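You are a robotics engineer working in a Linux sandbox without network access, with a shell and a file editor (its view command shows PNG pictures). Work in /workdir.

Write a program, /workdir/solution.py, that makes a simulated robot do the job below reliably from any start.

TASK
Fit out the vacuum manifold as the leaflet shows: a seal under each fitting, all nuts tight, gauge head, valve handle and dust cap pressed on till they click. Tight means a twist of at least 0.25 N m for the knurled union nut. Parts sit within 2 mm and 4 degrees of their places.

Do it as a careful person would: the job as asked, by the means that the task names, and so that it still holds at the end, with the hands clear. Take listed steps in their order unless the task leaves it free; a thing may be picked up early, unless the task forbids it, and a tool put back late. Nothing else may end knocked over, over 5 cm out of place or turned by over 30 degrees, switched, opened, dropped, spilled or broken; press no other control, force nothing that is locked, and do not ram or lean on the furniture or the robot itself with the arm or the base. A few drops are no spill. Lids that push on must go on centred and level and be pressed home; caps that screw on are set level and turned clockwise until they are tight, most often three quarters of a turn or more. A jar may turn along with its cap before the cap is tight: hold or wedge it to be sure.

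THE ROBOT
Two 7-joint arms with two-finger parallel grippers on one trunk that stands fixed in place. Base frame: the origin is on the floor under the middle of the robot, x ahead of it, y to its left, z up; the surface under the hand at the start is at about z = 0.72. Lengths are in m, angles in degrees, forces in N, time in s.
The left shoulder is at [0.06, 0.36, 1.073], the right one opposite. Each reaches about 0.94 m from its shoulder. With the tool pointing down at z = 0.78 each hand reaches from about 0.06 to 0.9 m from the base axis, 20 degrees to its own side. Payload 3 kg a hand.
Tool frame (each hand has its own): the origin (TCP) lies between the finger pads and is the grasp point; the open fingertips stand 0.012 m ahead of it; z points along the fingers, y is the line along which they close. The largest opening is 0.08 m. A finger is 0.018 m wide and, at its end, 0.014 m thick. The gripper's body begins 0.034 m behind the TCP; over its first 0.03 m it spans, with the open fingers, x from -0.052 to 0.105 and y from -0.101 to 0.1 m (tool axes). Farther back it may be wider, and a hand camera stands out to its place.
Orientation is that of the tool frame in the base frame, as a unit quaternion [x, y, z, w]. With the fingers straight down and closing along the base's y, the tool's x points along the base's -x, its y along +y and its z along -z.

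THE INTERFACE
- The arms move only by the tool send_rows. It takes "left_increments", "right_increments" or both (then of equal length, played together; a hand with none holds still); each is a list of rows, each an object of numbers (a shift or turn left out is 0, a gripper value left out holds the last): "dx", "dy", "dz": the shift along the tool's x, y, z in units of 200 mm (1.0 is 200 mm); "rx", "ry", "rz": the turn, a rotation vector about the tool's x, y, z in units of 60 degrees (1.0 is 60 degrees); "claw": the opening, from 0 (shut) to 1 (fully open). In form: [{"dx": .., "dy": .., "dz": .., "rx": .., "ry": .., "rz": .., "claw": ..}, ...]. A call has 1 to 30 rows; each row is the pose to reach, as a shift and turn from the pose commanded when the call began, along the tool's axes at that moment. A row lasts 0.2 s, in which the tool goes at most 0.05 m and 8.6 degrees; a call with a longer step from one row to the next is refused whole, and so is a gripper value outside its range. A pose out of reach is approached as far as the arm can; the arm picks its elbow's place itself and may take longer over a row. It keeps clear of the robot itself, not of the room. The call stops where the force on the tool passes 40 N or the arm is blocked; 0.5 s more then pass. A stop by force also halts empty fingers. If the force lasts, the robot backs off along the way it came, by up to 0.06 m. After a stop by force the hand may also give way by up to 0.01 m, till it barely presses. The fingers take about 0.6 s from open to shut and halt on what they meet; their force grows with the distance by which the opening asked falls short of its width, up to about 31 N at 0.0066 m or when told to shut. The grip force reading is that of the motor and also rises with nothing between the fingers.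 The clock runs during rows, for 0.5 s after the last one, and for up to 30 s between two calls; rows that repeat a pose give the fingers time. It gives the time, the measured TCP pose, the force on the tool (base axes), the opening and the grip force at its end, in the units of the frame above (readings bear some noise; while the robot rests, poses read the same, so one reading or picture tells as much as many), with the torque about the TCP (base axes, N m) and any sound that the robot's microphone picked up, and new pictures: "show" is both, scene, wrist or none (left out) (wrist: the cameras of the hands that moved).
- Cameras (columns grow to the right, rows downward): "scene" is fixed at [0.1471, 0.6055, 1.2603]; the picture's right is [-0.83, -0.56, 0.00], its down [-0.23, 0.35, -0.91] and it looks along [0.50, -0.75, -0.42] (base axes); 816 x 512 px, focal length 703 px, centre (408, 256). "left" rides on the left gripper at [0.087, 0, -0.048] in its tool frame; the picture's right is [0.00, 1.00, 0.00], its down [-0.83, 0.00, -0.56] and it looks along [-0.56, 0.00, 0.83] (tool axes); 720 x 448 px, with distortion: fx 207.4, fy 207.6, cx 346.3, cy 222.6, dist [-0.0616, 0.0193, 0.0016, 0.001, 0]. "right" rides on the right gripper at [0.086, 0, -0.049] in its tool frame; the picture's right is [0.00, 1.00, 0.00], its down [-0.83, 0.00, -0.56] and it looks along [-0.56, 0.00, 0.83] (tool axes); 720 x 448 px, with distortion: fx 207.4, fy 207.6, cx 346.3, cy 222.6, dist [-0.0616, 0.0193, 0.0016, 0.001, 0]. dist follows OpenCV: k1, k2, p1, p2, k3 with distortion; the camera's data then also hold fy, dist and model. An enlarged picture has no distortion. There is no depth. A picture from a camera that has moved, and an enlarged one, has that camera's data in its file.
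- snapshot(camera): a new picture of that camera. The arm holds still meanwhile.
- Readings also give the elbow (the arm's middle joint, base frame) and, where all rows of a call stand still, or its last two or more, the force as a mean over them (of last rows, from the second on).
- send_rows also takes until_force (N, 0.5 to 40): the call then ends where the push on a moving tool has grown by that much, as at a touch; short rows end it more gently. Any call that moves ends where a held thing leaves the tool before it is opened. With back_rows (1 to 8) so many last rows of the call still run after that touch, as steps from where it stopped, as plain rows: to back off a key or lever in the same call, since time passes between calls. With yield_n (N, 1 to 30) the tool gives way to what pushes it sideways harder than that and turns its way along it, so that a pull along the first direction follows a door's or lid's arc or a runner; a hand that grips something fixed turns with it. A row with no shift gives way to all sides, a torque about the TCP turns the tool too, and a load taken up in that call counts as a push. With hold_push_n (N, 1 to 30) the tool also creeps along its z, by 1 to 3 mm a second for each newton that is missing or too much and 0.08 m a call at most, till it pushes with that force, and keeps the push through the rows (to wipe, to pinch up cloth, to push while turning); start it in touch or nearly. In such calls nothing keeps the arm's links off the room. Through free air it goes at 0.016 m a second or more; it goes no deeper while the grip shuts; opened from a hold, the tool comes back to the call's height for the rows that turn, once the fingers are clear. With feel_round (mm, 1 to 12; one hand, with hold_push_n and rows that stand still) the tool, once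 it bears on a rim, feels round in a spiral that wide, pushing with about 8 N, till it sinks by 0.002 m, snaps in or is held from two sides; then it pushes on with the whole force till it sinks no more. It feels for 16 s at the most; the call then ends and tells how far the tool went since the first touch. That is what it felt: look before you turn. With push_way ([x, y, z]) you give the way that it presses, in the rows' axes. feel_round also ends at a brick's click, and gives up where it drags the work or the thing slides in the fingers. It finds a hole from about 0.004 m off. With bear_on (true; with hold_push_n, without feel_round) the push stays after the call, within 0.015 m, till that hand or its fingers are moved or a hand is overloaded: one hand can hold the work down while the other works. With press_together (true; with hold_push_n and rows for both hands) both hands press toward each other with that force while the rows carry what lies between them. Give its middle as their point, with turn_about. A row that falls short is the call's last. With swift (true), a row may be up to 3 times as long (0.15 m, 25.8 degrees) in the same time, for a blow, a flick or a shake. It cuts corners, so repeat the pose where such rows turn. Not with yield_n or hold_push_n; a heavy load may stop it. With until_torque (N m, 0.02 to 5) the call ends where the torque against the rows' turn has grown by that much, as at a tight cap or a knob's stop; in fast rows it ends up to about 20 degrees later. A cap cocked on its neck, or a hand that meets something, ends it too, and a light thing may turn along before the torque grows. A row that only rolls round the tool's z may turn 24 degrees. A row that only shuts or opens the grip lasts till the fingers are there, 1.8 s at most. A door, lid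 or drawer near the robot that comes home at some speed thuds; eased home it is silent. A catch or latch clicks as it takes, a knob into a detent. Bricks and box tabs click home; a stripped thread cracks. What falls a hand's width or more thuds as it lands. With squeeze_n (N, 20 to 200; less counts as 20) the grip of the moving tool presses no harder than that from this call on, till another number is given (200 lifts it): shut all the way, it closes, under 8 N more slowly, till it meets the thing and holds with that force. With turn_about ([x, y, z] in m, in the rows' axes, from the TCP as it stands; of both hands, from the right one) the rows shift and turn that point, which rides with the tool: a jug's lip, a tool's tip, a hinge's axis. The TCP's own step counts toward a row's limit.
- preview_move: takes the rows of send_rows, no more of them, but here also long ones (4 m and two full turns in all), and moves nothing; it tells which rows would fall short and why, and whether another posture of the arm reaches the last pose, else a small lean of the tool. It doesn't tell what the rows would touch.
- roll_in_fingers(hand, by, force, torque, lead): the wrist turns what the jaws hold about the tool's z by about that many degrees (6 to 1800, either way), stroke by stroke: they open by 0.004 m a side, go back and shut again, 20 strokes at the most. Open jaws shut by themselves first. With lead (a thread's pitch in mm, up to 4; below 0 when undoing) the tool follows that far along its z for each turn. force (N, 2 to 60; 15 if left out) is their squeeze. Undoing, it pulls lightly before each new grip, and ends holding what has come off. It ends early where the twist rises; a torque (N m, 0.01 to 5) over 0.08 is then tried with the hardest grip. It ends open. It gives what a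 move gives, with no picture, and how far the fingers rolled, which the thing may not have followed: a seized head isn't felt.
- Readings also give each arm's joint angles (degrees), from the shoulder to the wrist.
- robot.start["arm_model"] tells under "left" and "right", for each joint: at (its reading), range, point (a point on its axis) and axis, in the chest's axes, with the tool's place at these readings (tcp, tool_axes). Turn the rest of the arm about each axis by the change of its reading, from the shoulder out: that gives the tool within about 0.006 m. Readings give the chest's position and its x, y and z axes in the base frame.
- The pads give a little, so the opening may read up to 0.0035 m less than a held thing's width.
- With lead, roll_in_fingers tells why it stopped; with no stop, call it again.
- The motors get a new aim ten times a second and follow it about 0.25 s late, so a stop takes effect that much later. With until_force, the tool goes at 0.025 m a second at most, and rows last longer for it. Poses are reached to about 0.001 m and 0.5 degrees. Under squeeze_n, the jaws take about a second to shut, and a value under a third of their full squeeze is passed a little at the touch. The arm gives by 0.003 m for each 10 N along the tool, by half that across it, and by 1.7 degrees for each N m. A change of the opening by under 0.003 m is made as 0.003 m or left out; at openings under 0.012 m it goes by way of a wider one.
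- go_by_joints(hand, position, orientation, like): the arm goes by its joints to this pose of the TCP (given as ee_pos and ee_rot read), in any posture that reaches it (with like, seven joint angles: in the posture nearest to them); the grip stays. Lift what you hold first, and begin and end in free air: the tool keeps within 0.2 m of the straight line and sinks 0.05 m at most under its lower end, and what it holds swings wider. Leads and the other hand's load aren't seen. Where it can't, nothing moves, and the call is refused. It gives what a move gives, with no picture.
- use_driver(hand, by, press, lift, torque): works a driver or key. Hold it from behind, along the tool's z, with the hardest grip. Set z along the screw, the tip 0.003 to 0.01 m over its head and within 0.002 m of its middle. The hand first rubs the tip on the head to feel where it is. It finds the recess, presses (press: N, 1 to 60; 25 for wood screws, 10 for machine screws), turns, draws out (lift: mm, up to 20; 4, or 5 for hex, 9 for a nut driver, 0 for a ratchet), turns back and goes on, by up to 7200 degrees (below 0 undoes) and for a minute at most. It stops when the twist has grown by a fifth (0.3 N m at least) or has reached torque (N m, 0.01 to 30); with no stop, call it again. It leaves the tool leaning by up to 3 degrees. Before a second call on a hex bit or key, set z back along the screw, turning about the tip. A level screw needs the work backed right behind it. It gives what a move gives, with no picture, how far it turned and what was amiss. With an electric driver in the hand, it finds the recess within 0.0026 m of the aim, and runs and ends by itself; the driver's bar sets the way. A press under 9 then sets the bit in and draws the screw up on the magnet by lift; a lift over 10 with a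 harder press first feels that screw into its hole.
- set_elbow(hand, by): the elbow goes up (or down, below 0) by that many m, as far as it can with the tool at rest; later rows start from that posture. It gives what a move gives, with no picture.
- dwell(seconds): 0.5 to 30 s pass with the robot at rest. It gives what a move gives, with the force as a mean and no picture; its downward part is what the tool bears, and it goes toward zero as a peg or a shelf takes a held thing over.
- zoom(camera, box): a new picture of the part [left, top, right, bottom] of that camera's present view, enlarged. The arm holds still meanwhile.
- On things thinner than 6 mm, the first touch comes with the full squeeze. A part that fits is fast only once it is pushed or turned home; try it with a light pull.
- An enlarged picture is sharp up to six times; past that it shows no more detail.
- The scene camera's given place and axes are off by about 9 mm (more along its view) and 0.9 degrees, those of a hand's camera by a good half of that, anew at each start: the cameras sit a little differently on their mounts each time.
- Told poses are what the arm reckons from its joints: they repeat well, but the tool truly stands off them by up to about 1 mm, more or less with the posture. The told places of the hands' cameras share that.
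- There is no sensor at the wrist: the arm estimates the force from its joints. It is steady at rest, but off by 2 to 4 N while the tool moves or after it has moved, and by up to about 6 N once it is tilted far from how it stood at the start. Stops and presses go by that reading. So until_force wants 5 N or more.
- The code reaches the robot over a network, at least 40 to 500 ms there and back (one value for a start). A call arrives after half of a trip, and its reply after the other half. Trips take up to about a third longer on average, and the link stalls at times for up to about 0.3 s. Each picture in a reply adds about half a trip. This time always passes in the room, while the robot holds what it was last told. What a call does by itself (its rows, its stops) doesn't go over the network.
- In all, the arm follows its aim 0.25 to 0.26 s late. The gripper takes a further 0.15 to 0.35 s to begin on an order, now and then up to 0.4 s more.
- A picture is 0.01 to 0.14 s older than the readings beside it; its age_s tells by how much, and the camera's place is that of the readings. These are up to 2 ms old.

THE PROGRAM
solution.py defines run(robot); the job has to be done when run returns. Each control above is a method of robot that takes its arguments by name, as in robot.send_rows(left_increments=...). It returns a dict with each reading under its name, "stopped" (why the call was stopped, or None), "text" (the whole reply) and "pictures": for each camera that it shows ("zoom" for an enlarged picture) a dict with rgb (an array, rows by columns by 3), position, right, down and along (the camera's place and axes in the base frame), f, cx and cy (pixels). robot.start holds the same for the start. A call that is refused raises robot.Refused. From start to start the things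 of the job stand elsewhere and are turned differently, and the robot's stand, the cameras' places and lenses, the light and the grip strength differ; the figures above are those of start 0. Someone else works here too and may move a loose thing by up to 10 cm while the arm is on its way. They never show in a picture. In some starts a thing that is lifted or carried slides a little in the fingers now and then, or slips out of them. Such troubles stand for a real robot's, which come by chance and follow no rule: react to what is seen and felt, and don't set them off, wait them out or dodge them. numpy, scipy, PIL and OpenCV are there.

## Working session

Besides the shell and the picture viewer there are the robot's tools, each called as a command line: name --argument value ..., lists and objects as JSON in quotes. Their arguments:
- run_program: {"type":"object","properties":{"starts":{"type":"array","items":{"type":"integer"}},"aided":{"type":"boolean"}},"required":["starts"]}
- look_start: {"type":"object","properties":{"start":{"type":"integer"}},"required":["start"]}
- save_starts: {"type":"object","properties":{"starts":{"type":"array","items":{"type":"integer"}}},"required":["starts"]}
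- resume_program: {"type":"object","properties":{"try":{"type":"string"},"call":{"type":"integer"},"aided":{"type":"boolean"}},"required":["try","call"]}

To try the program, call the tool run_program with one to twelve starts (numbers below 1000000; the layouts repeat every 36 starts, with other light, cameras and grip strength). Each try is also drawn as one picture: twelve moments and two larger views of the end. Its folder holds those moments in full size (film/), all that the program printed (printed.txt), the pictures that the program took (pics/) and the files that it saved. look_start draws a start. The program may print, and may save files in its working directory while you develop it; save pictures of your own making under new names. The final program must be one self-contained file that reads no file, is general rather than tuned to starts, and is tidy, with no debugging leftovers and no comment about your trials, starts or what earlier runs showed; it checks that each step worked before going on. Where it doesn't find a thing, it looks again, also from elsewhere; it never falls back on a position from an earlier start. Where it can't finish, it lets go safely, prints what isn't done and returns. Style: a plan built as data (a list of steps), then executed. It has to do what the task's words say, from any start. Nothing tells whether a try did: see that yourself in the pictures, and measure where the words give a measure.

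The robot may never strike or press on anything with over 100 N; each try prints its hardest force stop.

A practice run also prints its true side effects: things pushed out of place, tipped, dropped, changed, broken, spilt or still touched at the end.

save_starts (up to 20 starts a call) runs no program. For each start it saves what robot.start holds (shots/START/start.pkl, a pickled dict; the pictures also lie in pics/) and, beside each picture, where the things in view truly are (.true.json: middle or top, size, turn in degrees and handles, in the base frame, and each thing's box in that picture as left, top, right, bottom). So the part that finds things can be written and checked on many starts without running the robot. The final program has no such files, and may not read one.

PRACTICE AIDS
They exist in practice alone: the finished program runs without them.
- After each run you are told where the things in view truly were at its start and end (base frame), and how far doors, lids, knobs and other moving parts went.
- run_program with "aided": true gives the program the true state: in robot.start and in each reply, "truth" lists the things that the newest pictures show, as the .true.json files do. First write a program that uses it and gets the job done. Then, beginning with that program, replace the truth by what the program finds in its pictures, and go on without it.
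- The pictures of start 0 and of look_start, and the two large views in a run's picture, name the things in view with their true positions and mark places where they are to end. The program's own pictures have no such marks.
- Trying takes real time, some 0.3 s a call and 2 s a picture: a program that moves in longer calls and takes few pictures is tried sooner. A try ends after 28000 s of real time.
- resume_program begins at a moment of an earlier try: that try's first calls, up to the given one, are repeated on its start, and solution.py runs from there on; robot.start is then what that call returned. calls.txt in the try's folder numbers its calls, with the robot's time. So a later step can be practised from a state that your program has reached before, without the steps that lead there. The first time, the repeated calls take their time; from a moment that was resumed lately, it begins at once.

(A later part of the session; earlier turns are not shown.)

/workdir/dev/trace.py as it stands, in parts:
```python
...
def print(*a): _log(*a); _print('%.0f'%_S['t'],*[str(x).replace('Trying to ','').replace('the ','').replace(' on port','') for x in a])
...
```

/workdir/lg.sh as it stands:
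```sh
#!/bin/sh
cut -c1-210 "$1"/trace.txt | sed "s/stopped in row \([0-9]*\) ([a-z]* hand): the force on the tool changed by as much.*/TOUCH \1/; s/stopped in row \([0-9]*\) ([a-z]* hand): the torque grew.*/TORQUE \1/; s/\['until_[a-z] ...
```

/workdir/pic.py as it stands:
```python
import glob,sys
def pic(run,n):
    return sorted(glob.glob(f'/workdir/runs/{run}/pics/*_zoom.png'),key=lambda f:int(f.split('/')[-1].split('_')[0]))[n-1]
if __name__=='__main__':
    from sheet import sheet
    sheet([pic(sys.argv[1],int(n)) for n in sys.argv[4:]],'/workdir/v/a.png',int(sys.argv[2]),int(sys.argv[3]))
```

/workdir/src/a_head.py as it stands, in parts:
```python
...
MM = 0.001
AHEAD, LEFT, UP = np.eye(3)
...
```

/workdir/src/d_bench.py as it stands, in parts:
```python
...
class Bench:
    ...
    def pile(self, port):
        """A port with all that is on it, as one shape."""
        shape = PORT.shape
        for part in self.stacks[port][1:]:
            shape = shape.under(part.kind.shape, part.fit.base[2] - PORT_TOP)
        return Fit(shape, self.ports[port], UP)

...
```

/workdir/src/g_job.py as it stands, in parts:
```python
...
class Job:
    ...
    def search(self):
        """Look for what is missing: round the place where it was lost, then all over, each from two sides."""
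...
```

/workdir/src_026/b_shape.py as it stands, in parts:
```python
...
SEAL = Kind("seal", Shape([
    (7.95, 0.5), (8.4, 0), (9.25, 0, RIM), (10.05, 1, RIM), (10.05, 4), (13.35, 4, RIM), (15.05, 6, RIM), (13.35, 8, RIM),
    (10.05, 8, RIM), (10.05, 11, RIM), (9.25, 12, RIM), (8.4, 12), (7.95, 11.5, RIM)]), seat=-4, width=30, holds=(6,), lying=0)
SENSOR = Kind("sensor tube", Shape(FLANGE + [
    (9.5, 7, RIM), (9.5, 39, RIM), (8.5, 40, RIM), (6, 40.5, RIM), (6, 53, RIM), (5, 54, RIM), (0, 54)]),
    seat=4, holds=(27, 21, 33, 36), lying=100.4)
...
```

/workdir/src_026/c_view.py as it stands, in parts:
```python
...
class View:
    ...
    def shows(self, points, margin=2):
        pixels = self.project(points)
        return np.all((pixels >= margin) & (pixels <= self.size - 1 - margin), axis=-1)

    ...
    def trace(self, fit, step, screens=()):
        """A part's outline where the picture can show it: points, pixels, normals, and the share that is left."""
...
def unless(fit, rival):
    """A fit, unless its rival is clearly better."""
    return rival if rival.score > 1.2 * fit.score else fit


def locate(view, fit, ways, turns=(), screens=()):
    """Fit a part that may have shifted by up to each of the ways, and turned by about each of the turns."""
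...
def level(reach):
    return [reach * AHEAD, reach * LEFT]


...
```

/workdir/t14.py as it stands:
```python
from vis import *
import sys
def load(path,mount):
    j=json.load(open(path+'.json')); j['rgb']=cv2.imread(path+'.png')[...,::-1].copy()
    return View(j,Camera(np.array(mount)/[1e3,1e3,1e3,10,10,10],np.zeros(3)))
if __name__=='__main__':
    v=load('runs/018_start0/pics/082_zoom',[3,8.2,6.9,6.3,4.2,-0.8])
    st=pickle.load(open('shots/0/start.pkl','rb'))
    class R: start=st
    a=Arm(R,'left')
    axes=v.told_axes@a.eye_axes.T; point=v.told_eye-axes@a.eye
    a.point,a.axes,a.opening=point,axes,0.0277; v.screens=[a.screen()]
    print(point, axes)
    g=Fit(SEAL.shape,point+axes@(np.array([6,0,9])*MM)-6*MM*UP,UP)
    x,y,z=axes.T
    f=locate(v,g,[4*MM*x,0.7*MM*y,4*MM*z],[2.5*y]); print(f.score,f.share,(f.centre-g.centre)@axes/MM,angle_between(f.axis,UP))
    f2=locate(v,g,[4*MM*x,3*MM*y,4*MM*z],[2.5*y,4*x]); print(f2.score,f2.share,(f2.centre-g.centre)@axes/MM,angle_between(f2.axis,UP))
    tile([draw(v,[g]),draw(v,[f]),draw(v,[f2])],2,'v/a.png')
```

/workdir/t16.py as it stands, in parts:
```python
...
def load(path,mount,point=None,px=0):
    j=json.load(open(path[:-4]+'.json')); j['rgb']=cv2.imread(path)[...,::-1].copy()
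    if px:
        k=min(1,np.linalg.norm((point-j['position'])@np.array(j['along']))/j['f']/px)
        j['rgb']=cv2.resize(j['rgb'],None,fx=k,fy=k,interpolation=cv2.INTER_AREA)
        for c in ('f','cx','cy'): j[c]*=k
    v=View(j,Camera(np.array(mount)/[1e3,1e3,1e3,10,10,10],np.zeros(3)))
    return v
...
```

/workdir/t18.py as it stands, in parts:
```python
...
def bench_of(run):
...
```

View /workdir/v/b.png

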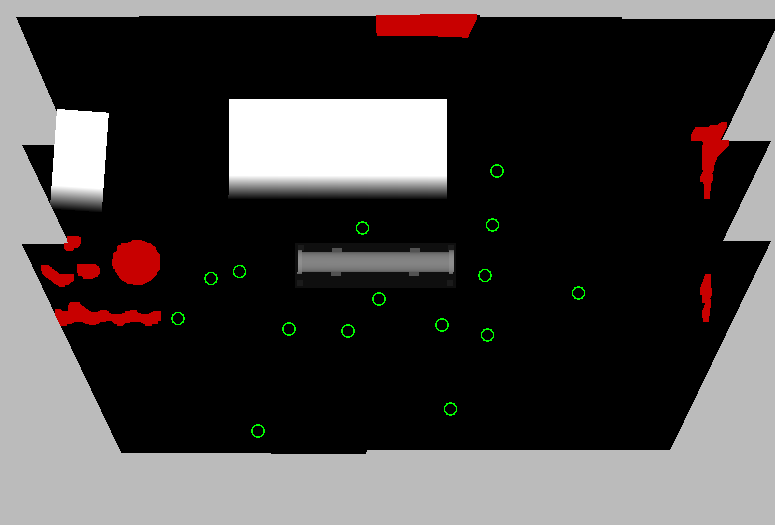

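```bash
cd /workdir && ./lg.sh runs/028_start67 | grep -v 'preview:\|set_elbow\|joints\|wound\|STEP\|send.* n1 \|\] $' | awk '$1<1600' | cut -c1-170 | sed 's/ax \[0. 0. 1.\]//; s/(\[0., 0., 1.\]), //g; s/ call [0-9]*//' | awk '$1<700 || $1>1230' | head -90
```

```text
 142.9 recognised ['upright'] [('union nut', ([637.7, -207. , 720. ]), '0.23', 'err [-1.3 -1. 0.4] tilt 0')]
 142.9 survey [775.9 -33.4 796. 772.7 -267.4 796. ] [([-1.8, 1.5, -3.5, -1.1, -3.3, -1.6]), ([-0.8, -1.1, -0.8, 1.1, 6.1, -7.4])] missing cpu 29
 172.9 recheck #27 []
 179.9 carry seal [548.3 138.6 720. ]  r y10 l0 c0.1 > r y0 l-0 c0.1 held [0. 0. 9.]
 186.5 send r n27 z 759.1 yaw 10 e [-0.1 2.2 3.1] f [0.3 -0.6 1.4] tz -0.07 w 40.0 
 186.5 inspect #28 ['0.53', '0.60'] (([547.7, 139.8, 720. ]), 0) err [-1.3 -0.2 0. ] tilt 0
 198.9 load #29 0.53 sh 0.90 moved [-0.3 -0.1 -0.3] turn 1.1 err [-0.5 -0.3 -0. ] tilt 0
 198.9 pile #30 0.43 sh 0.76 [-1.4 0.5 0. ] seat z 807.6
 204.4 send r n5 z 809.7 yaw 0 e [0.3 -0.1 6.1] f [-0.1 0.1 0.3] tz -0.04 w 28.7 TOUCH 5
 206.9 confirm #31 0.65 sh 0.97 [-1.1 0.7 -0.6] tilt 0.3 err [-0.2 0.3 -0.6] tilt 0
 218.4 recheck #32 []
 218.4 carry seal [834.1 122.9 720. ]  l y-10 l5 c0.7 > ASIDE l y0 l5 c1.7 held [0. 0. 9.]
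 223.6 inspect #33 ['0.46', '0.46'] None err [-0.8 -1.5 0.1] tilt 0
 223.6 Trying to set the seal on port VENT: the seal is not where it was.
 228.7 recheck #34 []
 236.0 recheck #35 []
 333.7 recognised [('seal', ([832.9, 122.7, 720. ]), '0.45', 'err [-1.1 -0.3 0. ] tilt 0')]
 333.7 searched; missing pic 53
 348.4 recheck #54 []
 348.4 carry seal [832.9 122.7 720. ]  l y-10 l5 c0.7 > ASIDE l y0 l5 c1.7 held [0. 0. 9.]
 353.8 inspect #55 ['0.18', '0.24'] None err [-1.8 -4.4 -1.2] tilt 0
 353.8 Trying to set the seal on port VENT: the seal is not where it was.
 358.8 recheck #56 []
 366.2 recheck #57 []
 460.6 recognised []
 460.6 searched; missing ['seal'] pic 75
 473.9 recheck #76 []
 481.6 carry seal [684.7 78.8 720. ]  r y-10 l0 c0.1 > r y0 l-0 c0.0 held [0. 0. 9.]
 488.3 inspect #77 ['0.62', '0.66'] (([683.6, 78. , 720. ]), 0) err [-0.4 -0. 0. ] tilt 0
 502.6 load #78 0.54 sh 0.88 moved [0.5 -0.2 0. ] turn 1.1 err [-1.2 0.2 0.2] tilt 0
 502.6 pile #79 0.47 sh 0.73 [-0.4 0.4 0. ] seat z 807.4
 507.4 send r n5 z 808.8 yaw -0 e [0.2 0.3 5.4] f [-0.4 -1.3 1.3] tz 0.00 w 28.1 TOUCH 5
 509.8 confirm #80 0.61 sh 0.97 [0.5 0.9 -1.1] tilt 0.4 err [0.3 0.5 -1.1] tilt 0
 513.5 carry seal [869.7 -116.2 720. ]  NONE
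 522.1 carry sensor tube [511.4 -206.1 720. ]  r y0 l0 c0.0 > ASIDE r y0 l0 c1.5 held [0. 0. 3.]
 532.5 inspect #83 ['0.48', '0.56'] (([507.8, -203.2, 720. ]), 0) err [-0.2 -0.2 0. ] tilt 0
 532.5 Trying to set the seal on port PUMP: the sensor tube lies otherwise than it seemed.
 537.8 carry seal [869.7 -116.2 720. ]  NONE
 546.4 carry sensor tube [507.8 -203.2 720. ]  r y0 l0 c0.0 > ASIDE r y0 l0 c1.5 held [0. 0. 3.]
 556.4 inspect #86 ['0.41', '0.55'] (([508. , -203.3, 718.5]), 1) err [0.2 -0.3 -1.5] tilt 0
 570.2 send r n16 z 748.3 yaw 0 e [1. -0. 4.3] f [1.2 0.9 1.8] tz -0.03 w 18.3 TOUCH 16
 577.7 carry seal [869.7 -116.2 720. ]  NONE
 577.7 carry sensor tube [510. -205. 720.]  NONE
 577.7 carry sensor tube [510. -205. 720.]  NONE
 577.7 carry sensor tube [510. -205. 720.]  NONE
 610.2 carry gauge head [850.3 -250. 720. ]  r y-10 l5 c0.2 > ASIDE r y0 l5 c1.7 held [-2.7 0. 12.6]
 619.1 inspect #89 ['0.59', '0.19', '0.63'] (([851.4, -249.1, 720. ]), 0) err [-0.6 -0.1 0.4] tilt 0
 634.0 send r n16 z 754.8 yaw 0 e [-0. -0.1 6.1] f [-0.8 0.3 1.1] tz -0.03 w 37.2 TOUCH 16
 641.1 carry seal [869.7 -116.2 720. ]  NONE
 641.1 carry sensor tube [510. -205. 720.]  NONE
 641.1 carry sensor tube [510. -205. 720.]  NONE
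 641.1 carry sensor tube [510. -205. 720.]  NONE
 641.1 carry sensor tube [510. -205. 720.]  r y0 l-20 c0.8 > r y170 l-20 c2.1 held [-8.1 0. 8.6]
 675.5 inspect #91 ['0.41', '0.51'] (([509.4, -206.5, 718.4]), 0) err [-0.4 -0.3 -1.6] tilt 0
 689.4 load #92 0.50 sh 0.62 moved [-0.6 1.2 -1.2] turn -0.9 err [-0.1 -1.4 0.5] tilt 0
 694.8 load #94 0.47 sh 0.61 moved [0. -0.1 -0.4] turn 0.1 err [-0.4 -1.2 -0.4] tilt 1
 694.8 pile #95 0.49 sh 0.29 [-1.7 0.4 0. ] seat z 764.3
1275.8 recognised [('seal', ([378.7, -262.1, 720. ]), '0.36', 'err [-0.3 -0.1 0. ] tilt 0')]
1275.8 searched; missing pic 191
1291.5 carry seal [378.7 -262.1 720. ]  r y0 l-10 c1.2 > r y-60 l-10 c0.7 held [-3. 0. 9.]
1297.9 inspect #193 ['0.53', '0.60'] (([377.9, -262. , 720. ]), 0) err [-1.1 -0. 0. ] tilt 0
1311.7 load #194 0.61 sh 0.89 moved [-1.1 -0.7 0.9] turn 2.1 err [-0.6 -0.1 -0.5] tilt 2
1311.7 pile #195 0.48 sh 0.64 [1.9 0.4 0. ] seat z 808.3
1316.8 send r n5 z 809.6 yaw -60 e [0.6 0.3 5.3] f [-0.3 -0.2 1.8] tz -0.10 w 28.6 TOUCH 5
1319.3 confirm #196 0.60 sh 1.00 [2.7 0.4 -0.3] tilt 0.6 err [-0.7 -1. -0.3] tilt 0
1323.1 carry sensor tube [535. -220. 720.]  r y0 l0 c0.0 > r y0 l-0 c0.0 held [0. 0. 3.]
1326.7 inspect #198 ['0.45', '0.56'] (([534.7, -219.6, 718.7]), 1) err [-0. -0.5 -1.3] tilt 0
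1339.7 load #199 0.44 sh 0.73 moved [0.4 0. -0.7] turn -0.2 err [-0.2 -0.4 -0.9] tilt 0
1339.7 pile #200 0.43 sh 0.92 [-1.9 0.5 0. ] seat z 829.0
1344.6 send r n5 z 828.9 yaw 0 e [0. -0. 3.9] f [-1. -0.9 4.8] tz 0.10 w 18.3 
1347.2 confirm #201 0.48 sh 0.96 [-0.9 0.1 -1.1] tilt 0.9 err [-0. -0.3 -1.1] tilt 0
1351.6 carry vent valve [659.9 -355.3 720. ]  r y0 l0 c0.0 > r y0 l-0 c0.0 held [0. 0. 2.]
1355.3 inspect #203 ['0.50', '0.57'] (([657.8, -354. , 720. ]), 0) err [-0.2 -0. 0. ] tilt 0
1370.1 load #204 0.54 sh 0.68 moved [-0.3 -0. 0.2] turn 0.2 err [-0.8 -0.5 -0.5] tilt 0
1370.1 pile #205 0.43 sh 0.93 [-0. 0.6 0. ] seat z 826.2
1377.8 send r n5 z 826.3 yaw 0 e [0.1 0.6 4.1] f [-0.8 -0.5 5.9] tz 0.14 w 18.3 
1380.6 confirm #206 0.58 sh 0.87 [1. 1.2 -1.5] tilt 0.7 err [0.9 -0.2 -1.5] tilt 0
1393.6 recheck #207 []
1393.6 carry hose barb [771.1 134.9 720. ]  l y0 l0 c0.0 > ASIDE l y0 l0 c1.5 held [0. 0. -5.]
1400.0 inspect #208 ['0.65', '0.69'] (([770.7, 134.5, 720. ]), 0) err [-1.3 -0.5 0. ] tilt 0
1414.0 send l n16 z 741.8 yaw -0 e [0.2 0.7 5.8] f [-0.7 0.5 2.8] tz -0.11 w 18.2 TOUCH 16
1420.1 recheck #209 []
1425.2 carry hose barb [635. 120. 720.]  r y0 l0 c0.0 > r y0 l-0 c0.0 held [0. 0. -5.]
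1431.6 inspect #210 ['0.48', '0.60'] (([636.1, 120.7, 719.1]), 0) err [0.2 -0.3 -0.9] tilt 0
1441.0 send r n3 z 811.0 yaw 0 e [-1. -0.5 -1.1] f [1.6 0.2 -0.1] tz 0.16 w 0.0 stopped in row 3 (right hand): the held thing left the tool; the commanded pose is now the
1441.0 Trying to set the hose barb on port PUMP: the hose barb slipped out of the right hand.
1452.8 recheck #211 []
1452.8 recognised ['plainly'] [('hose barb', ([637.7, 128.6, 720. ]), '0.62', 'err [-1.3 -0.4 0. ] tilt 0')]
1452.8 searched; missing pic 211
1459.4 recheck #212 []
```

```bash
cd /workdir && ./lg.sh runs/028_start67 | grep -v 'preview:\|set_elbow\|joints\|wound\|STEP\|\] $' | cut -c1-190 | sed 's/ax \[0. 0. 1.\]//; s/(\[0., 0., 1.\]), //g; s/ call [0-9]*//' | awk '$1>1515 && $1<1570'; ./lg.sh runs/028_start67 | grep 'inspect\|recognised.*seal\|Trying' | cut -c1-170 | awk '$1>700 && $1<1290'; python3 pic.py 028_start67 4 380 5 33 55 224 225 226 227 228
```

```text
1519.7 send r n5 z 825.8 yaw 0 e [0.8 -0.1 3.5] f [-1. -1. 7.1] tz 0.10 w 18.1 
1521.5 send r n1 z 825.9 yaw 0 e [0.8 -0. 3.6] f [0.8 -0.5 0.8] tz 0.08 w 29.1 
1522.5 confirm #221 0.62 sh 0.73 [3.1 0.6 -0.4] tilt 0.9 err [-0.2 0.2 -0.4] tilt 0
1527.5 carry union nut [653.4 3.4 720. ]  r y0 l0 c0.0 > r y0 l-0 c0.0 held [0. 0. 16.6]
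1532.7 inspect #223 ['0.54', '0.26', '0.56'] (([651.6, 3.3, 720. ]), 0) err [-0.4 -0.7 0.4] tilt 0
1537.5 send r n1 z 748.1 yaw 0 e [0.3 -0.5 0.1] f [0.2 -1. 1.1] tz 0.01 w 44.9 
1542.7 load #224 0.62 sh 0.94 moved [0.6 -0.7 -0.3] turn 0.4 err [-0.6 0.2 0.3] tilt 0
1542.7 pile #225 0.17 sh 0.86 [-1.1 -1.8 0. ] None
1542.7 Trying to set the union nut on port GAUGE: what the union nut goes on is not as it was left.
1552.0 send r n16 z 748.3 yaw -0 e [0.5 -0.3 6.5] f [-0.1 -1. 0.9] tz -0.03 w 44.9 TOUCH 16
1553.4 send r n1 z 748.3 yaw -0 e [-0.9 -0.5 0. ] f [1. -0.3 0.9] tz -0.03 w 55.9 
1558.1 confirm #226 0.20 sh 0.91 [-1.2 -1.5 -1.4] tilt 2.4 err [0.7 2.1 -2.4] tilt 7
1558.1 searched; missing ['sensor tube'] pic 226
1558.1 Trying to set the union nut on port GAUGE: the sensor tube is not on port GAUGE.
1560.3 confirm #227 0.16 sh 0.48 [-0.5 1.1 -6.5] tilt 3.3 err [0.4 0.7 -6.5] tilt 0
1560.3 searched; missing ['seal', 'sensor tube'] pic 227
1560.3 Trying to set the sensor tube on port GAUGE: the seal is not on port GAUGE.
 742.5 inspect #98 ['0.58', '0.61'] (([853.3, -235.6, 720. ]), 0) err [-0.7 -0.6 0. ] tilt 0
 849.9 recognised ['plainly'] [('seal', ([832.9, 122.7, 720. ]), ([0., 0., 1.]), '0.54', 'err [-1.1 -0.3 0. ] tilt 0')]
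 864.6 inspect #121 ['0.36', '0.35'] None err [-3. -1.1 1.3] tilt 0
 864.6 Trying to set the seal on port SPARE: the seal is not where it was.
 876.8 recognised ['plainly'] [('seal', ([832.7, 122.6, 720. ]), ([0., 0., 1.]), '0.67', 'err [-1.3 -0.4 0. ] tilt 0')]
 890.6 inspect #125 ['0.44', '0.45'] None err [-0.9 -1.4 -0.2] tilt 0
 890.6 Trying to set the seal on port SPARE: the seal is not where it was.
 993.7 Trying to set the seal on port SPARE: no seal is to be seen.
1091.9 recognised ['plainly'] [('seal', ([832.9, 122.7, 720. ]), ([0., 0., 1.]), '0.65', 'err [-1.1 -0.3 0. ] tilt 0')]
1107.1 inspect #165 ['0.44', '0.44'] None err [-1.2 -1.2 0. ] tilt 0
1107.1 Trying to set the seal on port SPARE: the seal is not where it was.
1119.7 recognised ['plainly'] [('seal', ([832.4, 122.6, 720. ]), ([0., 0., 1.]), '0.66', 'err [-1.6 -0.4 0. ] tilt 0')]
1134.7 inspect #169 ['0.60', '0.62'] (([832.7, 121.9, 720. ]), 0) err [-1.3 -1.1 0. ] tilt 0
1173.9 inspect #171 ['0.01', '0.03'] None err [60.8 -15. -2. ] tilt 0
1173.9 Trying to set the seal on port SPARE: the seal is not where it was.
1275.8 recognised [('seal', ([378.7, -262.1, 720. ]), ([0., 0., 1.]), '0.36', 'err [-0.3 -0.1 0. ] tilt 0')]
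```

View /workdir/v/a.png

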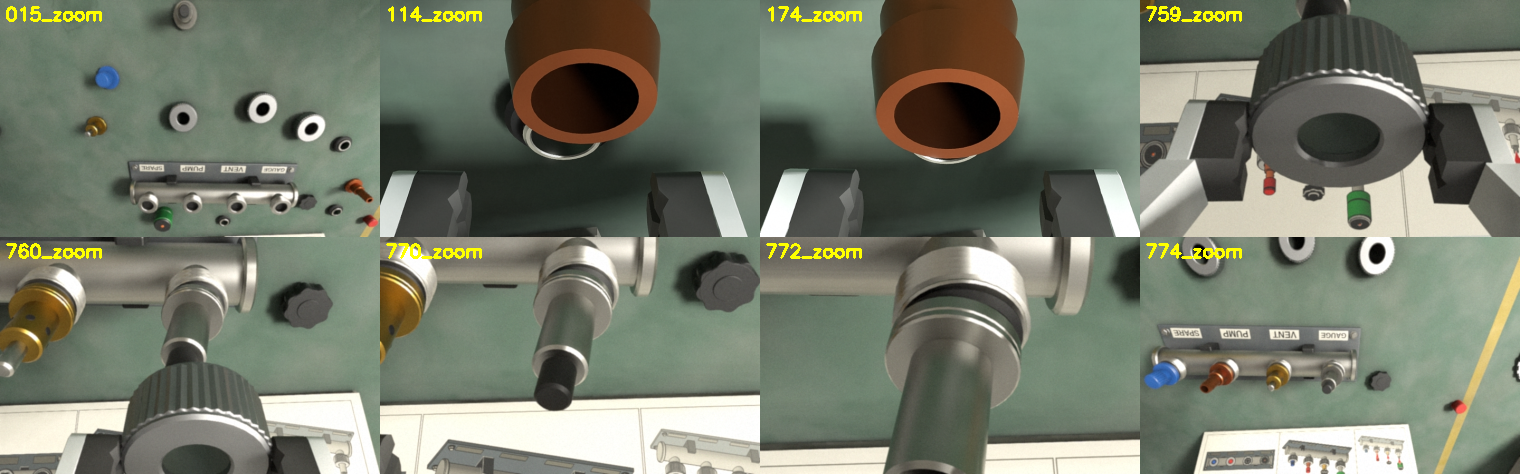

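```bash
cd /workdir && grep -v 'preview:\|\] $' runs/028_start67/trace.txt | cut -c1-170 | sed 's/array//g; s/  */ /g' | awk '($1>1346 && $1<1395) || ($1>1458 && $1<1520)' | grep -v 'inspect\|recheck\|load \|STEP'; python3 pic.py 028_start67 4 380 201 205 206 207 211 212 215 216
```

```text
1346.2 send r n1 z 828.8 yaw 0 e [-0.1 -0. 3.8] f [ 0.2 -0.4 0.8] tz 0.09 w 29.3 [] 
1347.2 confirm #201 0.48 sh 0.96 [-0.9 0.1 -1.1] tilt 0.9 err [-0. -0.3 -1.1] tilt 0
1351.6 carry vent valve [ 659.9 -355.3 720. ] ax [0. 0. 1.] r y0 l0 c0.0 > r y0 l-0 c0.0 held [0. 0. 2.] call 592
1362.8 send r n1 z 746.1 yaw 0 e [-0.2 0.4 0.1] f [-0.2 0.5 0.6] tz 0.05 w 18.3 [] 
1370.1 pile #205 0.43 sh 0.93 [-0. 0.6 0. ] seat z 826.2
1377.8 send r n5 z 826.3 yaw 0 e [0.1 0.6 4.1] f [-0.8 -0.5 5.9] tz 0.14 w 18.3 ['until_force'] 
1379.6 send r n1 z 826.3 yaw 0 e [0.1 0.6 4.1] f [0.8 0.1 1.3] tz 0.12 w 29.3 [] 
1380.6 confirm #206 0.58 sh 0.87 [ 1. 1.2 -1.5] tilt 0.7 err [ 0.9 -0.2 -1.5] tilt 0
1393.6 carry hose barb [771.1 134.9 720. ] ax [0. 0. 1.] l y0 l0 c0.0 > ASIDE l y0 l0 c1.5 held [ 0. 0. -5.] call 620
1464.6 carry hose barb [637.7 128.6 720. ] ax [0. 0. 1.] r y0 l0 c0.0 > r y0 l-0 c0.0 held [ 0. 0. -5.] call 651
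1476.8 send r n1 z 741.2 yaw 0 e [-0.1 -0.2 0.3] f [ 0.7 -0.1 0.5] tz -0.01 w 17.9 [] 
1484.7 pile #215 0.41 sh 0.93 [0.7 0.5 0. ] seat z 822.1
1489.3 send r n5 z 821.3 yaw 0 e [ 0.4 -0. 3.2] f [ 0.5 -0.5 6.9] tz 0.04 w 18.1 ['until_force'] 
1491.1 send r n1 z 821.2 yaw 0 e [ 0.3 -0. 3.1] f [ 0.1 -0.4 2.5] tz 0.03 w 29.3 [] 
1492.1 confirm #216 0.52 sh 0.88 [ 1.6 0.9 -0.8] tilt 0.8 err [ 0.4 0.5 -0.8] tilt 0
1496.9 carry blanking stub [ 586.4 -320.8 720. ] ax [0. 0. 1.] r y0 l0 c0.0 > r y0 l-0 c0.0 held [ 0. 0. 10.] call 672
1505.5 send r n1 z 745.8 yaw 0 e [ 0.1 -0. -1.2] f [-0.5 0.5 0.7] tz -0.03 w 18.1 [] 
1512.2 pile #220 0.41 sh 0.88 [2.1 0.6 0. ] seat z 826.3
1519.7 send r n5 z 825.8 yaw 0 e [ 0.8 -0.1 3.5] f [-1. -1. 7.1] tz 0.10 w 18.1 ['until_force'] 
```

View /workdir/v/a.png

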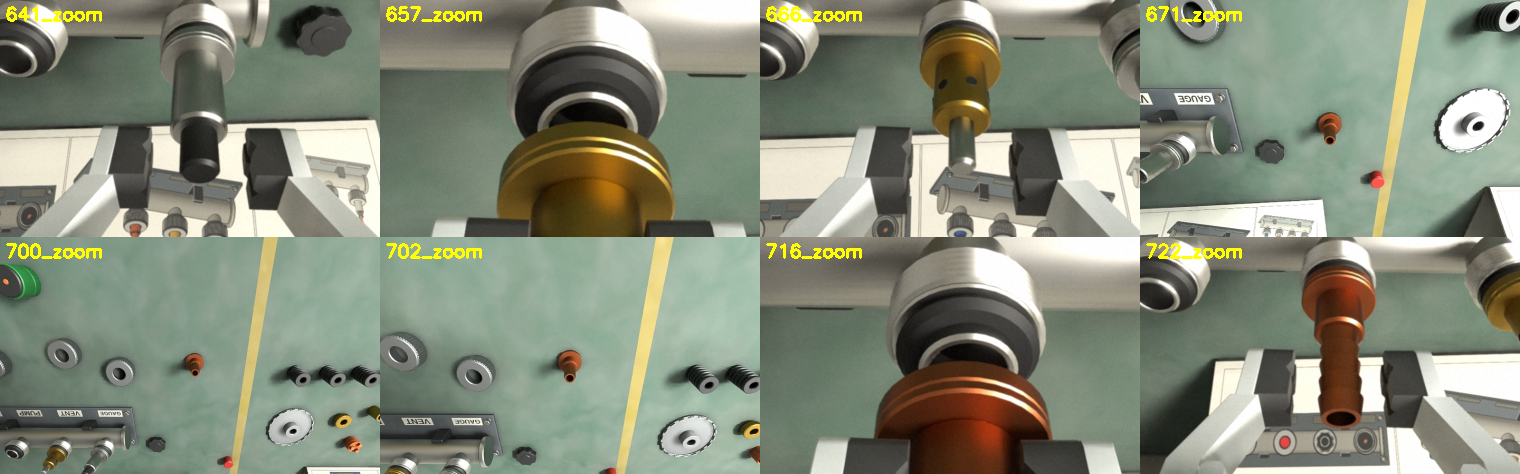

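```bash
cd /workdir && cat > t25.py <<'EOF'
from t18 import *
import json
run='028_start67'; j,ms=bench_of(run); b=j.bench
seat=b.seat(SENSOR,0)
for n in (201,206,207,211,212,222,225,226,228):
    js=json.load(open(pic(run,n)[:-4]+'.json'))
    side=1 if n in (207,211,212) else 0
    v=load(pic(run,n)[:-4],ms[side])
    t=time.time()
    f0=locate(v,seat,[*level(1.5*MM),5*MM*UP],[2.5*AHEAD,2.5*LEFT])
    f=locate(v,seat,[*level(5*MM),4*MM*UP],[6*AHEAD,6*LEFT])
    print(n,'narrow %.2f'%f0.score,'wide %.2f sh %.2f'%(f.score,f.share),((f.centre-seat.centre)*1e3).round(1),np.degrees(f.axis[:2]).round(1),'%.1fs'%(time.time()-t))
EOF
python3 t25.py; sed -n '655,668p' runs/028_start67/calls.txt | cut -c1-200
```

```text
201 narrow 0.47 wide 0.47 sh 1.00 [-1.1  0.1 -1. ] [0.8 0. ] 0.3s
206 narrow 0.46 wide 0.53 sh 0.21 [-3.6 -5.2  2.5] [-2.9 -6.8] 0.1s
207 narrow 0.40 wide 0.57 sh 0.70 [-0.3 -4.3  1.5] [-1.8 -7. ] 0.1s
211 narrow 0.51 wide 0.62 sh 0.86 [ 8.6 -8.1 -8.3] [-0.5 -7.3] 0.0s
212 narrow 0.63 wide 0.62 sh 0.24 [-0.9  4.  -2. ] [4.3 0.3] 0.0s
222 narrow 0.27 wide 0.38 sh 0.51 [-4.1 -6.5 -4.5] [-8.5 -5.1] 0.0s
225 narrow 0.20 wide 0.30 sh 1.00 [-2.4 -4.2 -1.5] [-5.6 -5.7] 0.2s
226 narrow 0.18 wide 0.53 sh 1.00 [-1.6 -4.9 -0.7] [-0.9 -6.9] 0.4s
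228 narrow 0.30 wide 0.41 sh 1.00 [ 1.  -4.8 -8.9] [-0.8 -6.2] 0.1s
655 1475.5 s send_rows
656 1476.8 s send_rows
657 1477.8 s send_rows
658 1479.2 s send_rows
659 1482.8 s send_rows
660 1484.7 s send_rows
661 1485.0 s zoom
662 1485.4 s zoom
663 1486.6 s send_rows
664 1487.5 s send_rows
665 1489.3 s send_rows
666 1491.1 s send_rows
667 1492.1 s send_rows
668 1492.3 s zoom
```

```bash
cd /workdir && cat > t26.py <<'EOF'
from t18 import *
import glob,re
out=[]
for d in sorted(glob.glob('runs/028_start*'))+sorted(glob.glob('runs/027_start*'))[:6]:
    run=d.split('/')[1]; j,ms=bench_of(run); b=j.bench; r=[]
    for n in (15,16,17):
        v=load(pic(run,n)[:-4],ms[0])
        for port in (1,2):
            seat=b.seat(SEAL,port)
            if not v.shows(seat.centre,40): continue
            sc=[b.pile(port).screen]
            f=locate(v,seat,[*level(1.5*MM),5*MM*UP],[2.5*AHEAD,2.5*LEFT],sc)
            f=unless(f,locate(v,seat,[*level(5*MM),4*MM*UP],[6*AHEAD,6*LEFT],sc))
            r.append((round(f.score,2),round((f.centre-seat.centre)[2]*1e3,1)))
    true=[float(x) for x in re.findall(r'confirm #\d+ ([\d.]+)',open(d+'/trace.txt').read())]
    print(run,max(r),'| true seals',true[:4],'others min',min(true[4:],default=None),flush=True)
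EOF
python3 t26.py
```

```text
028_start116 (0.43, np.float64(-6.1)) | true seals [0.6, 0.65, 0.69, 0.62] others min 0.39
028_start40 (0.41, np.float64(-5.6)) | true seals [0.61, 0.74, 0.74, 0.73] others min 0.4
028_start45 (0.43, np.float64(-6.8)) | true seals [0.67, 0.71, 0.66, 0.67] others min 0.29
028_start49 (0.42, np.float64(-5.8)) | true seals [0.68, 0.67, 0.72, 0.72] others min 0.32
028_start51 (0.42, np.float64(-6.3)) | true seals [0.73, 0.62, 0.63, 0.63] others min 0.37
028_start52 (0.43, np.float64(-5.9)) | true seals [0.71, 0.67, 0.69] others min None
028_start54 (0.32, np.float64(-4.5)) | true seals [0.71, 0.71, 0.73, 0.72] others min 0.33
028_start55 (0.44, np.float64(-6.1)) | true seals [0.69, 0.69, 0.69, 0.67] others min 0.35
028_start56 (0.44, np.float64(-6.8)) | true seals [0.74, 0.66, 0.68, 0.67] others min 0.41
028_start58 (0.43, np.float64(-7.2)) | true seals [0.69, 0.65, 0.67, 0.63] others min 0.36
028_start61 (0.44, np.float64(-6.2)) | true seals [0.72, 0.72, 0.67, 0.69] others min 0.4
028_start67 (0.44, np.float64(-6.7)) | true seals [0.65, 0.61, 0.67, 0.6] others min 0.16
027_start102 (0.45, np.float64(-6.4)) | true seals [0.66, 0.69, 0.7, 0.7] others min 0.33
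027_start106 (0.39, np.float64(-5.0)) | true seals [0.61, 0.6, 0.69, 0.72] others min 0.41
027_start32 (0.42, np.float64(-6.1)) | true seals [0.68, 0.66, 0.72, 0.69] others min 0.46
027_start33 (0.47, np.float64(-6.2)) | true seals [0.63, 0.7, 0.69, 0.69] others min 0.42
027_start35 (0.45, np.float64(-6.3)) | true seals [0.73, 0.69, 0.68, 0.68] others min 0.46
027_start36 (0.38, np.float64(-6.2)) | true seals [0.6, 0.65, 0.66, 0.66] others min 0.43
```

```bash
cd /workdir && sed -i 's/print(run,max(r),.*/out+=[x for x in r if x[1]>-3.5]; n_all=globals().get("n_all",0)+len(r)/' t26.py && echo 'print(n_all,len(out),sorted([(a,float(b)) for a,b in out])[::-1][:12])' >> t26.py && python3 t26.py; grep -h 'confirm' runs/028_start{45,49,54}/trace.txt | awk '$4<0.36' | cut -c1-140; ./lg.sh runs/028_start61 | awk '$1>915 && $1<937' | cut -c1-170
```

```text
108 30 [(0.31, 1.7), (0.31, -3.1), (0.31, -3.4), (0.3, -2.4), (0.3, -3.4), (0.29, 2.3), (0.29, -2.8), (0.29, -3.1), (0.29, -3.1), (0.28, 0.9), (0.28, -2.6), (0.28, -2.8)]
 828.1   confirm #98 0.29 sh 1.00 [ 0.9  1.6 -0.5] tilt 2.9 err [-0.1 -0.4 -0.5] tilt 0
 848.1   confirm #91 0.32 sh 1.00 [-0.5 -0.6 -0.1] tilt 1.5 err [ 0.7  1.2 -0.1] tilt 0
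1012.3   confirm #108 0.33 sh 1.00 [ 0.3 -0.3 -0.4] tilt 1.3 err [ 0.8 -1.5 -0.4] tilt 0
 916.2 send r n1 z 749.1 yaw 0 e [-0.6 0.1 0.1] f [-0.3 -0.5 0.3] tz -0.08 w 37.3 
 924.4 load #87 0.71 sh 0.82 moved [-0.1 0.5 -0. ] turn 0.3 err [1.3 0.5 0.3] tilt 0
 924.4 pile #88 0.35 sh 0.87 [0.5 -0.7 0. ] seat z 874.4
 932.2 send r n7 z 876.7 yaw 0 e [0.6 -0.3 6.3] f [2. 1.5 -0.8] tz 0.13 w 37.3 TOUCH 7
 933.7 send r n1 z 878.3 yaw 0 e [-0.8 -0.2 1.6] f [0.5 0.4 1.5] tz 0.08 w 48.5 
 934.6 confirm #89 0.72 sh 1.00 [1. -1.1 5.2] tilt 0.3 err [0.8 0.5 -0.1] tilt 0
 934.6 Trying to set the gauge head on port GAUGE: the gauge head sits askew on port GAUGE.
 934.6 STEP set the gauge head on port GAUGE call 563
```

```bash
cd /workdir && for r in runs/02[678]_start*; do grep -H 'inspect.*None' $r/trace.txt | sed 's/runs.//; s/.trace.txt//; s/  */ /g' | cut -c1-110; done | grep -v 'start52\|start67'; python3 - <<'EOF'
import glob,re,collections
d=collections.defaultdict(list)
for f in glob.glob('/workdir/runs/02[5678]_start*/trace.txt'):
    k=None
    for l in open(f):
        m=re.search(r'STEP (.*?) on port',l)
        if m: k=m.group(1)
        m=re.search(r'confirm #\d+ ([\d.]+)',l)
        if m: d[k].append(float(m.group(1)))
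for k,v in d.items(): print(k,len(v),sorted(v)[:4])
EOF
```

```text
026_start50: 203.1 inspect #45 ['0.09', '0.12'] None err [ 7. -59.8 -4. ] tilt 1
026_start63: 940.7 inspect #107 ['0.10', '0.07', '0.11'] None err [-56.7 -9.4 -1.9] tilt 0
026_start63: 972.5 inspect #110 ['0.07', '0.09', '0.09'] None err [-115.5 -315.5 13.4] tilt 0
026_start64: 305.4 inspect #52 ['0.01', '0.02'] None err [12.6 65.3 -2. ] tilt 0
026_start65: 145.9 inspect #24 ['0.15', '0.15'] None err [-65. -32.9 -3.2] tilt 0
027_start32: 102.8 inspect #19 ['0.05', '0.07'] None err [17.9 69.8 -3.8] tilt 1
027_start37: 300.3 inspect #41 ['0.05', '0.10'] None err [101.8 -9. -3.3] tilt 0
027_start39: 177.8 inspect #24 ['0.10', '0.14'] None err [ 5.8 -63.2 1.1] tilt 0
027_start41: 125.0 inspect #19 ['0.10', '0.11'] None err [23.9 50.4 -3.2] tilt 0
027_start80: 114.7 inspect #19 ['0.10', '0.12'] None err [-71. 24.1 -3.7] tilt 0
028_start40: 169.1 inspect #24 ['0.03', '0.05'] None err [ 89.2 -36.7 -2.3] tilt 0
028_start45: 115.3 inspect #19 ['0.12', '0.13'] None err [11.8 67. -2.8] tilt 0
028_start51: 467.1 inspect #67 ['0.05', '0.05', '0.07'] None err [-71.2 -11.3 1.7] tilt 0
028_start54: 125.7 inspect #19 ['0.03', '0.05'] None err [-41.7 -14.5 -1.2] tilt 0
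028_start55: 109.0 inspect #19 ['0.12', '0.09', '0.12'] None err [ -4. -64.9 -2.4] tilt 0
028_start58: 205.4 inspect #29 ['0.23', '0.25'] None err [-9.5 0.6 3.5] tilt 6
028_start58: 480.5 inspect #73 ['0.02', '0.02'] None err [ 66.1 -38. -2. ] tilt 0
028_start61: 276.2 inspect #44 ['0.02', '0.02'] None err [-25.3 -79.6 0.9] tilt 0
set the seal 173 [0.53, 0.54, 0.58, 0.59]
set the sensor tube 43 [0.16, 0.48, 0.5, 0.5]
set the vent valve 41 [0.58, 0.58, 0.58, 0.58]
set the hose barb 41 [0.52, 0.54, 0.54, 0.56]
set the blanking stub 41 [0.56, 0.58, 0.6, 0.6]
set the union nut 161 [0.2, 0.49, 0.54, 0.54]
tighten the union nut 160 [0.53, 0.54, 0.55, 0.56]
set the gauge head 42 [0.64, 0.66, 0.67, 0.69]
set the valve handle 40 [0.29, 0.3, 0.32, 0.32]
set the dust cap 39 [0.62, 0.64, 0.64, 0.66]
```

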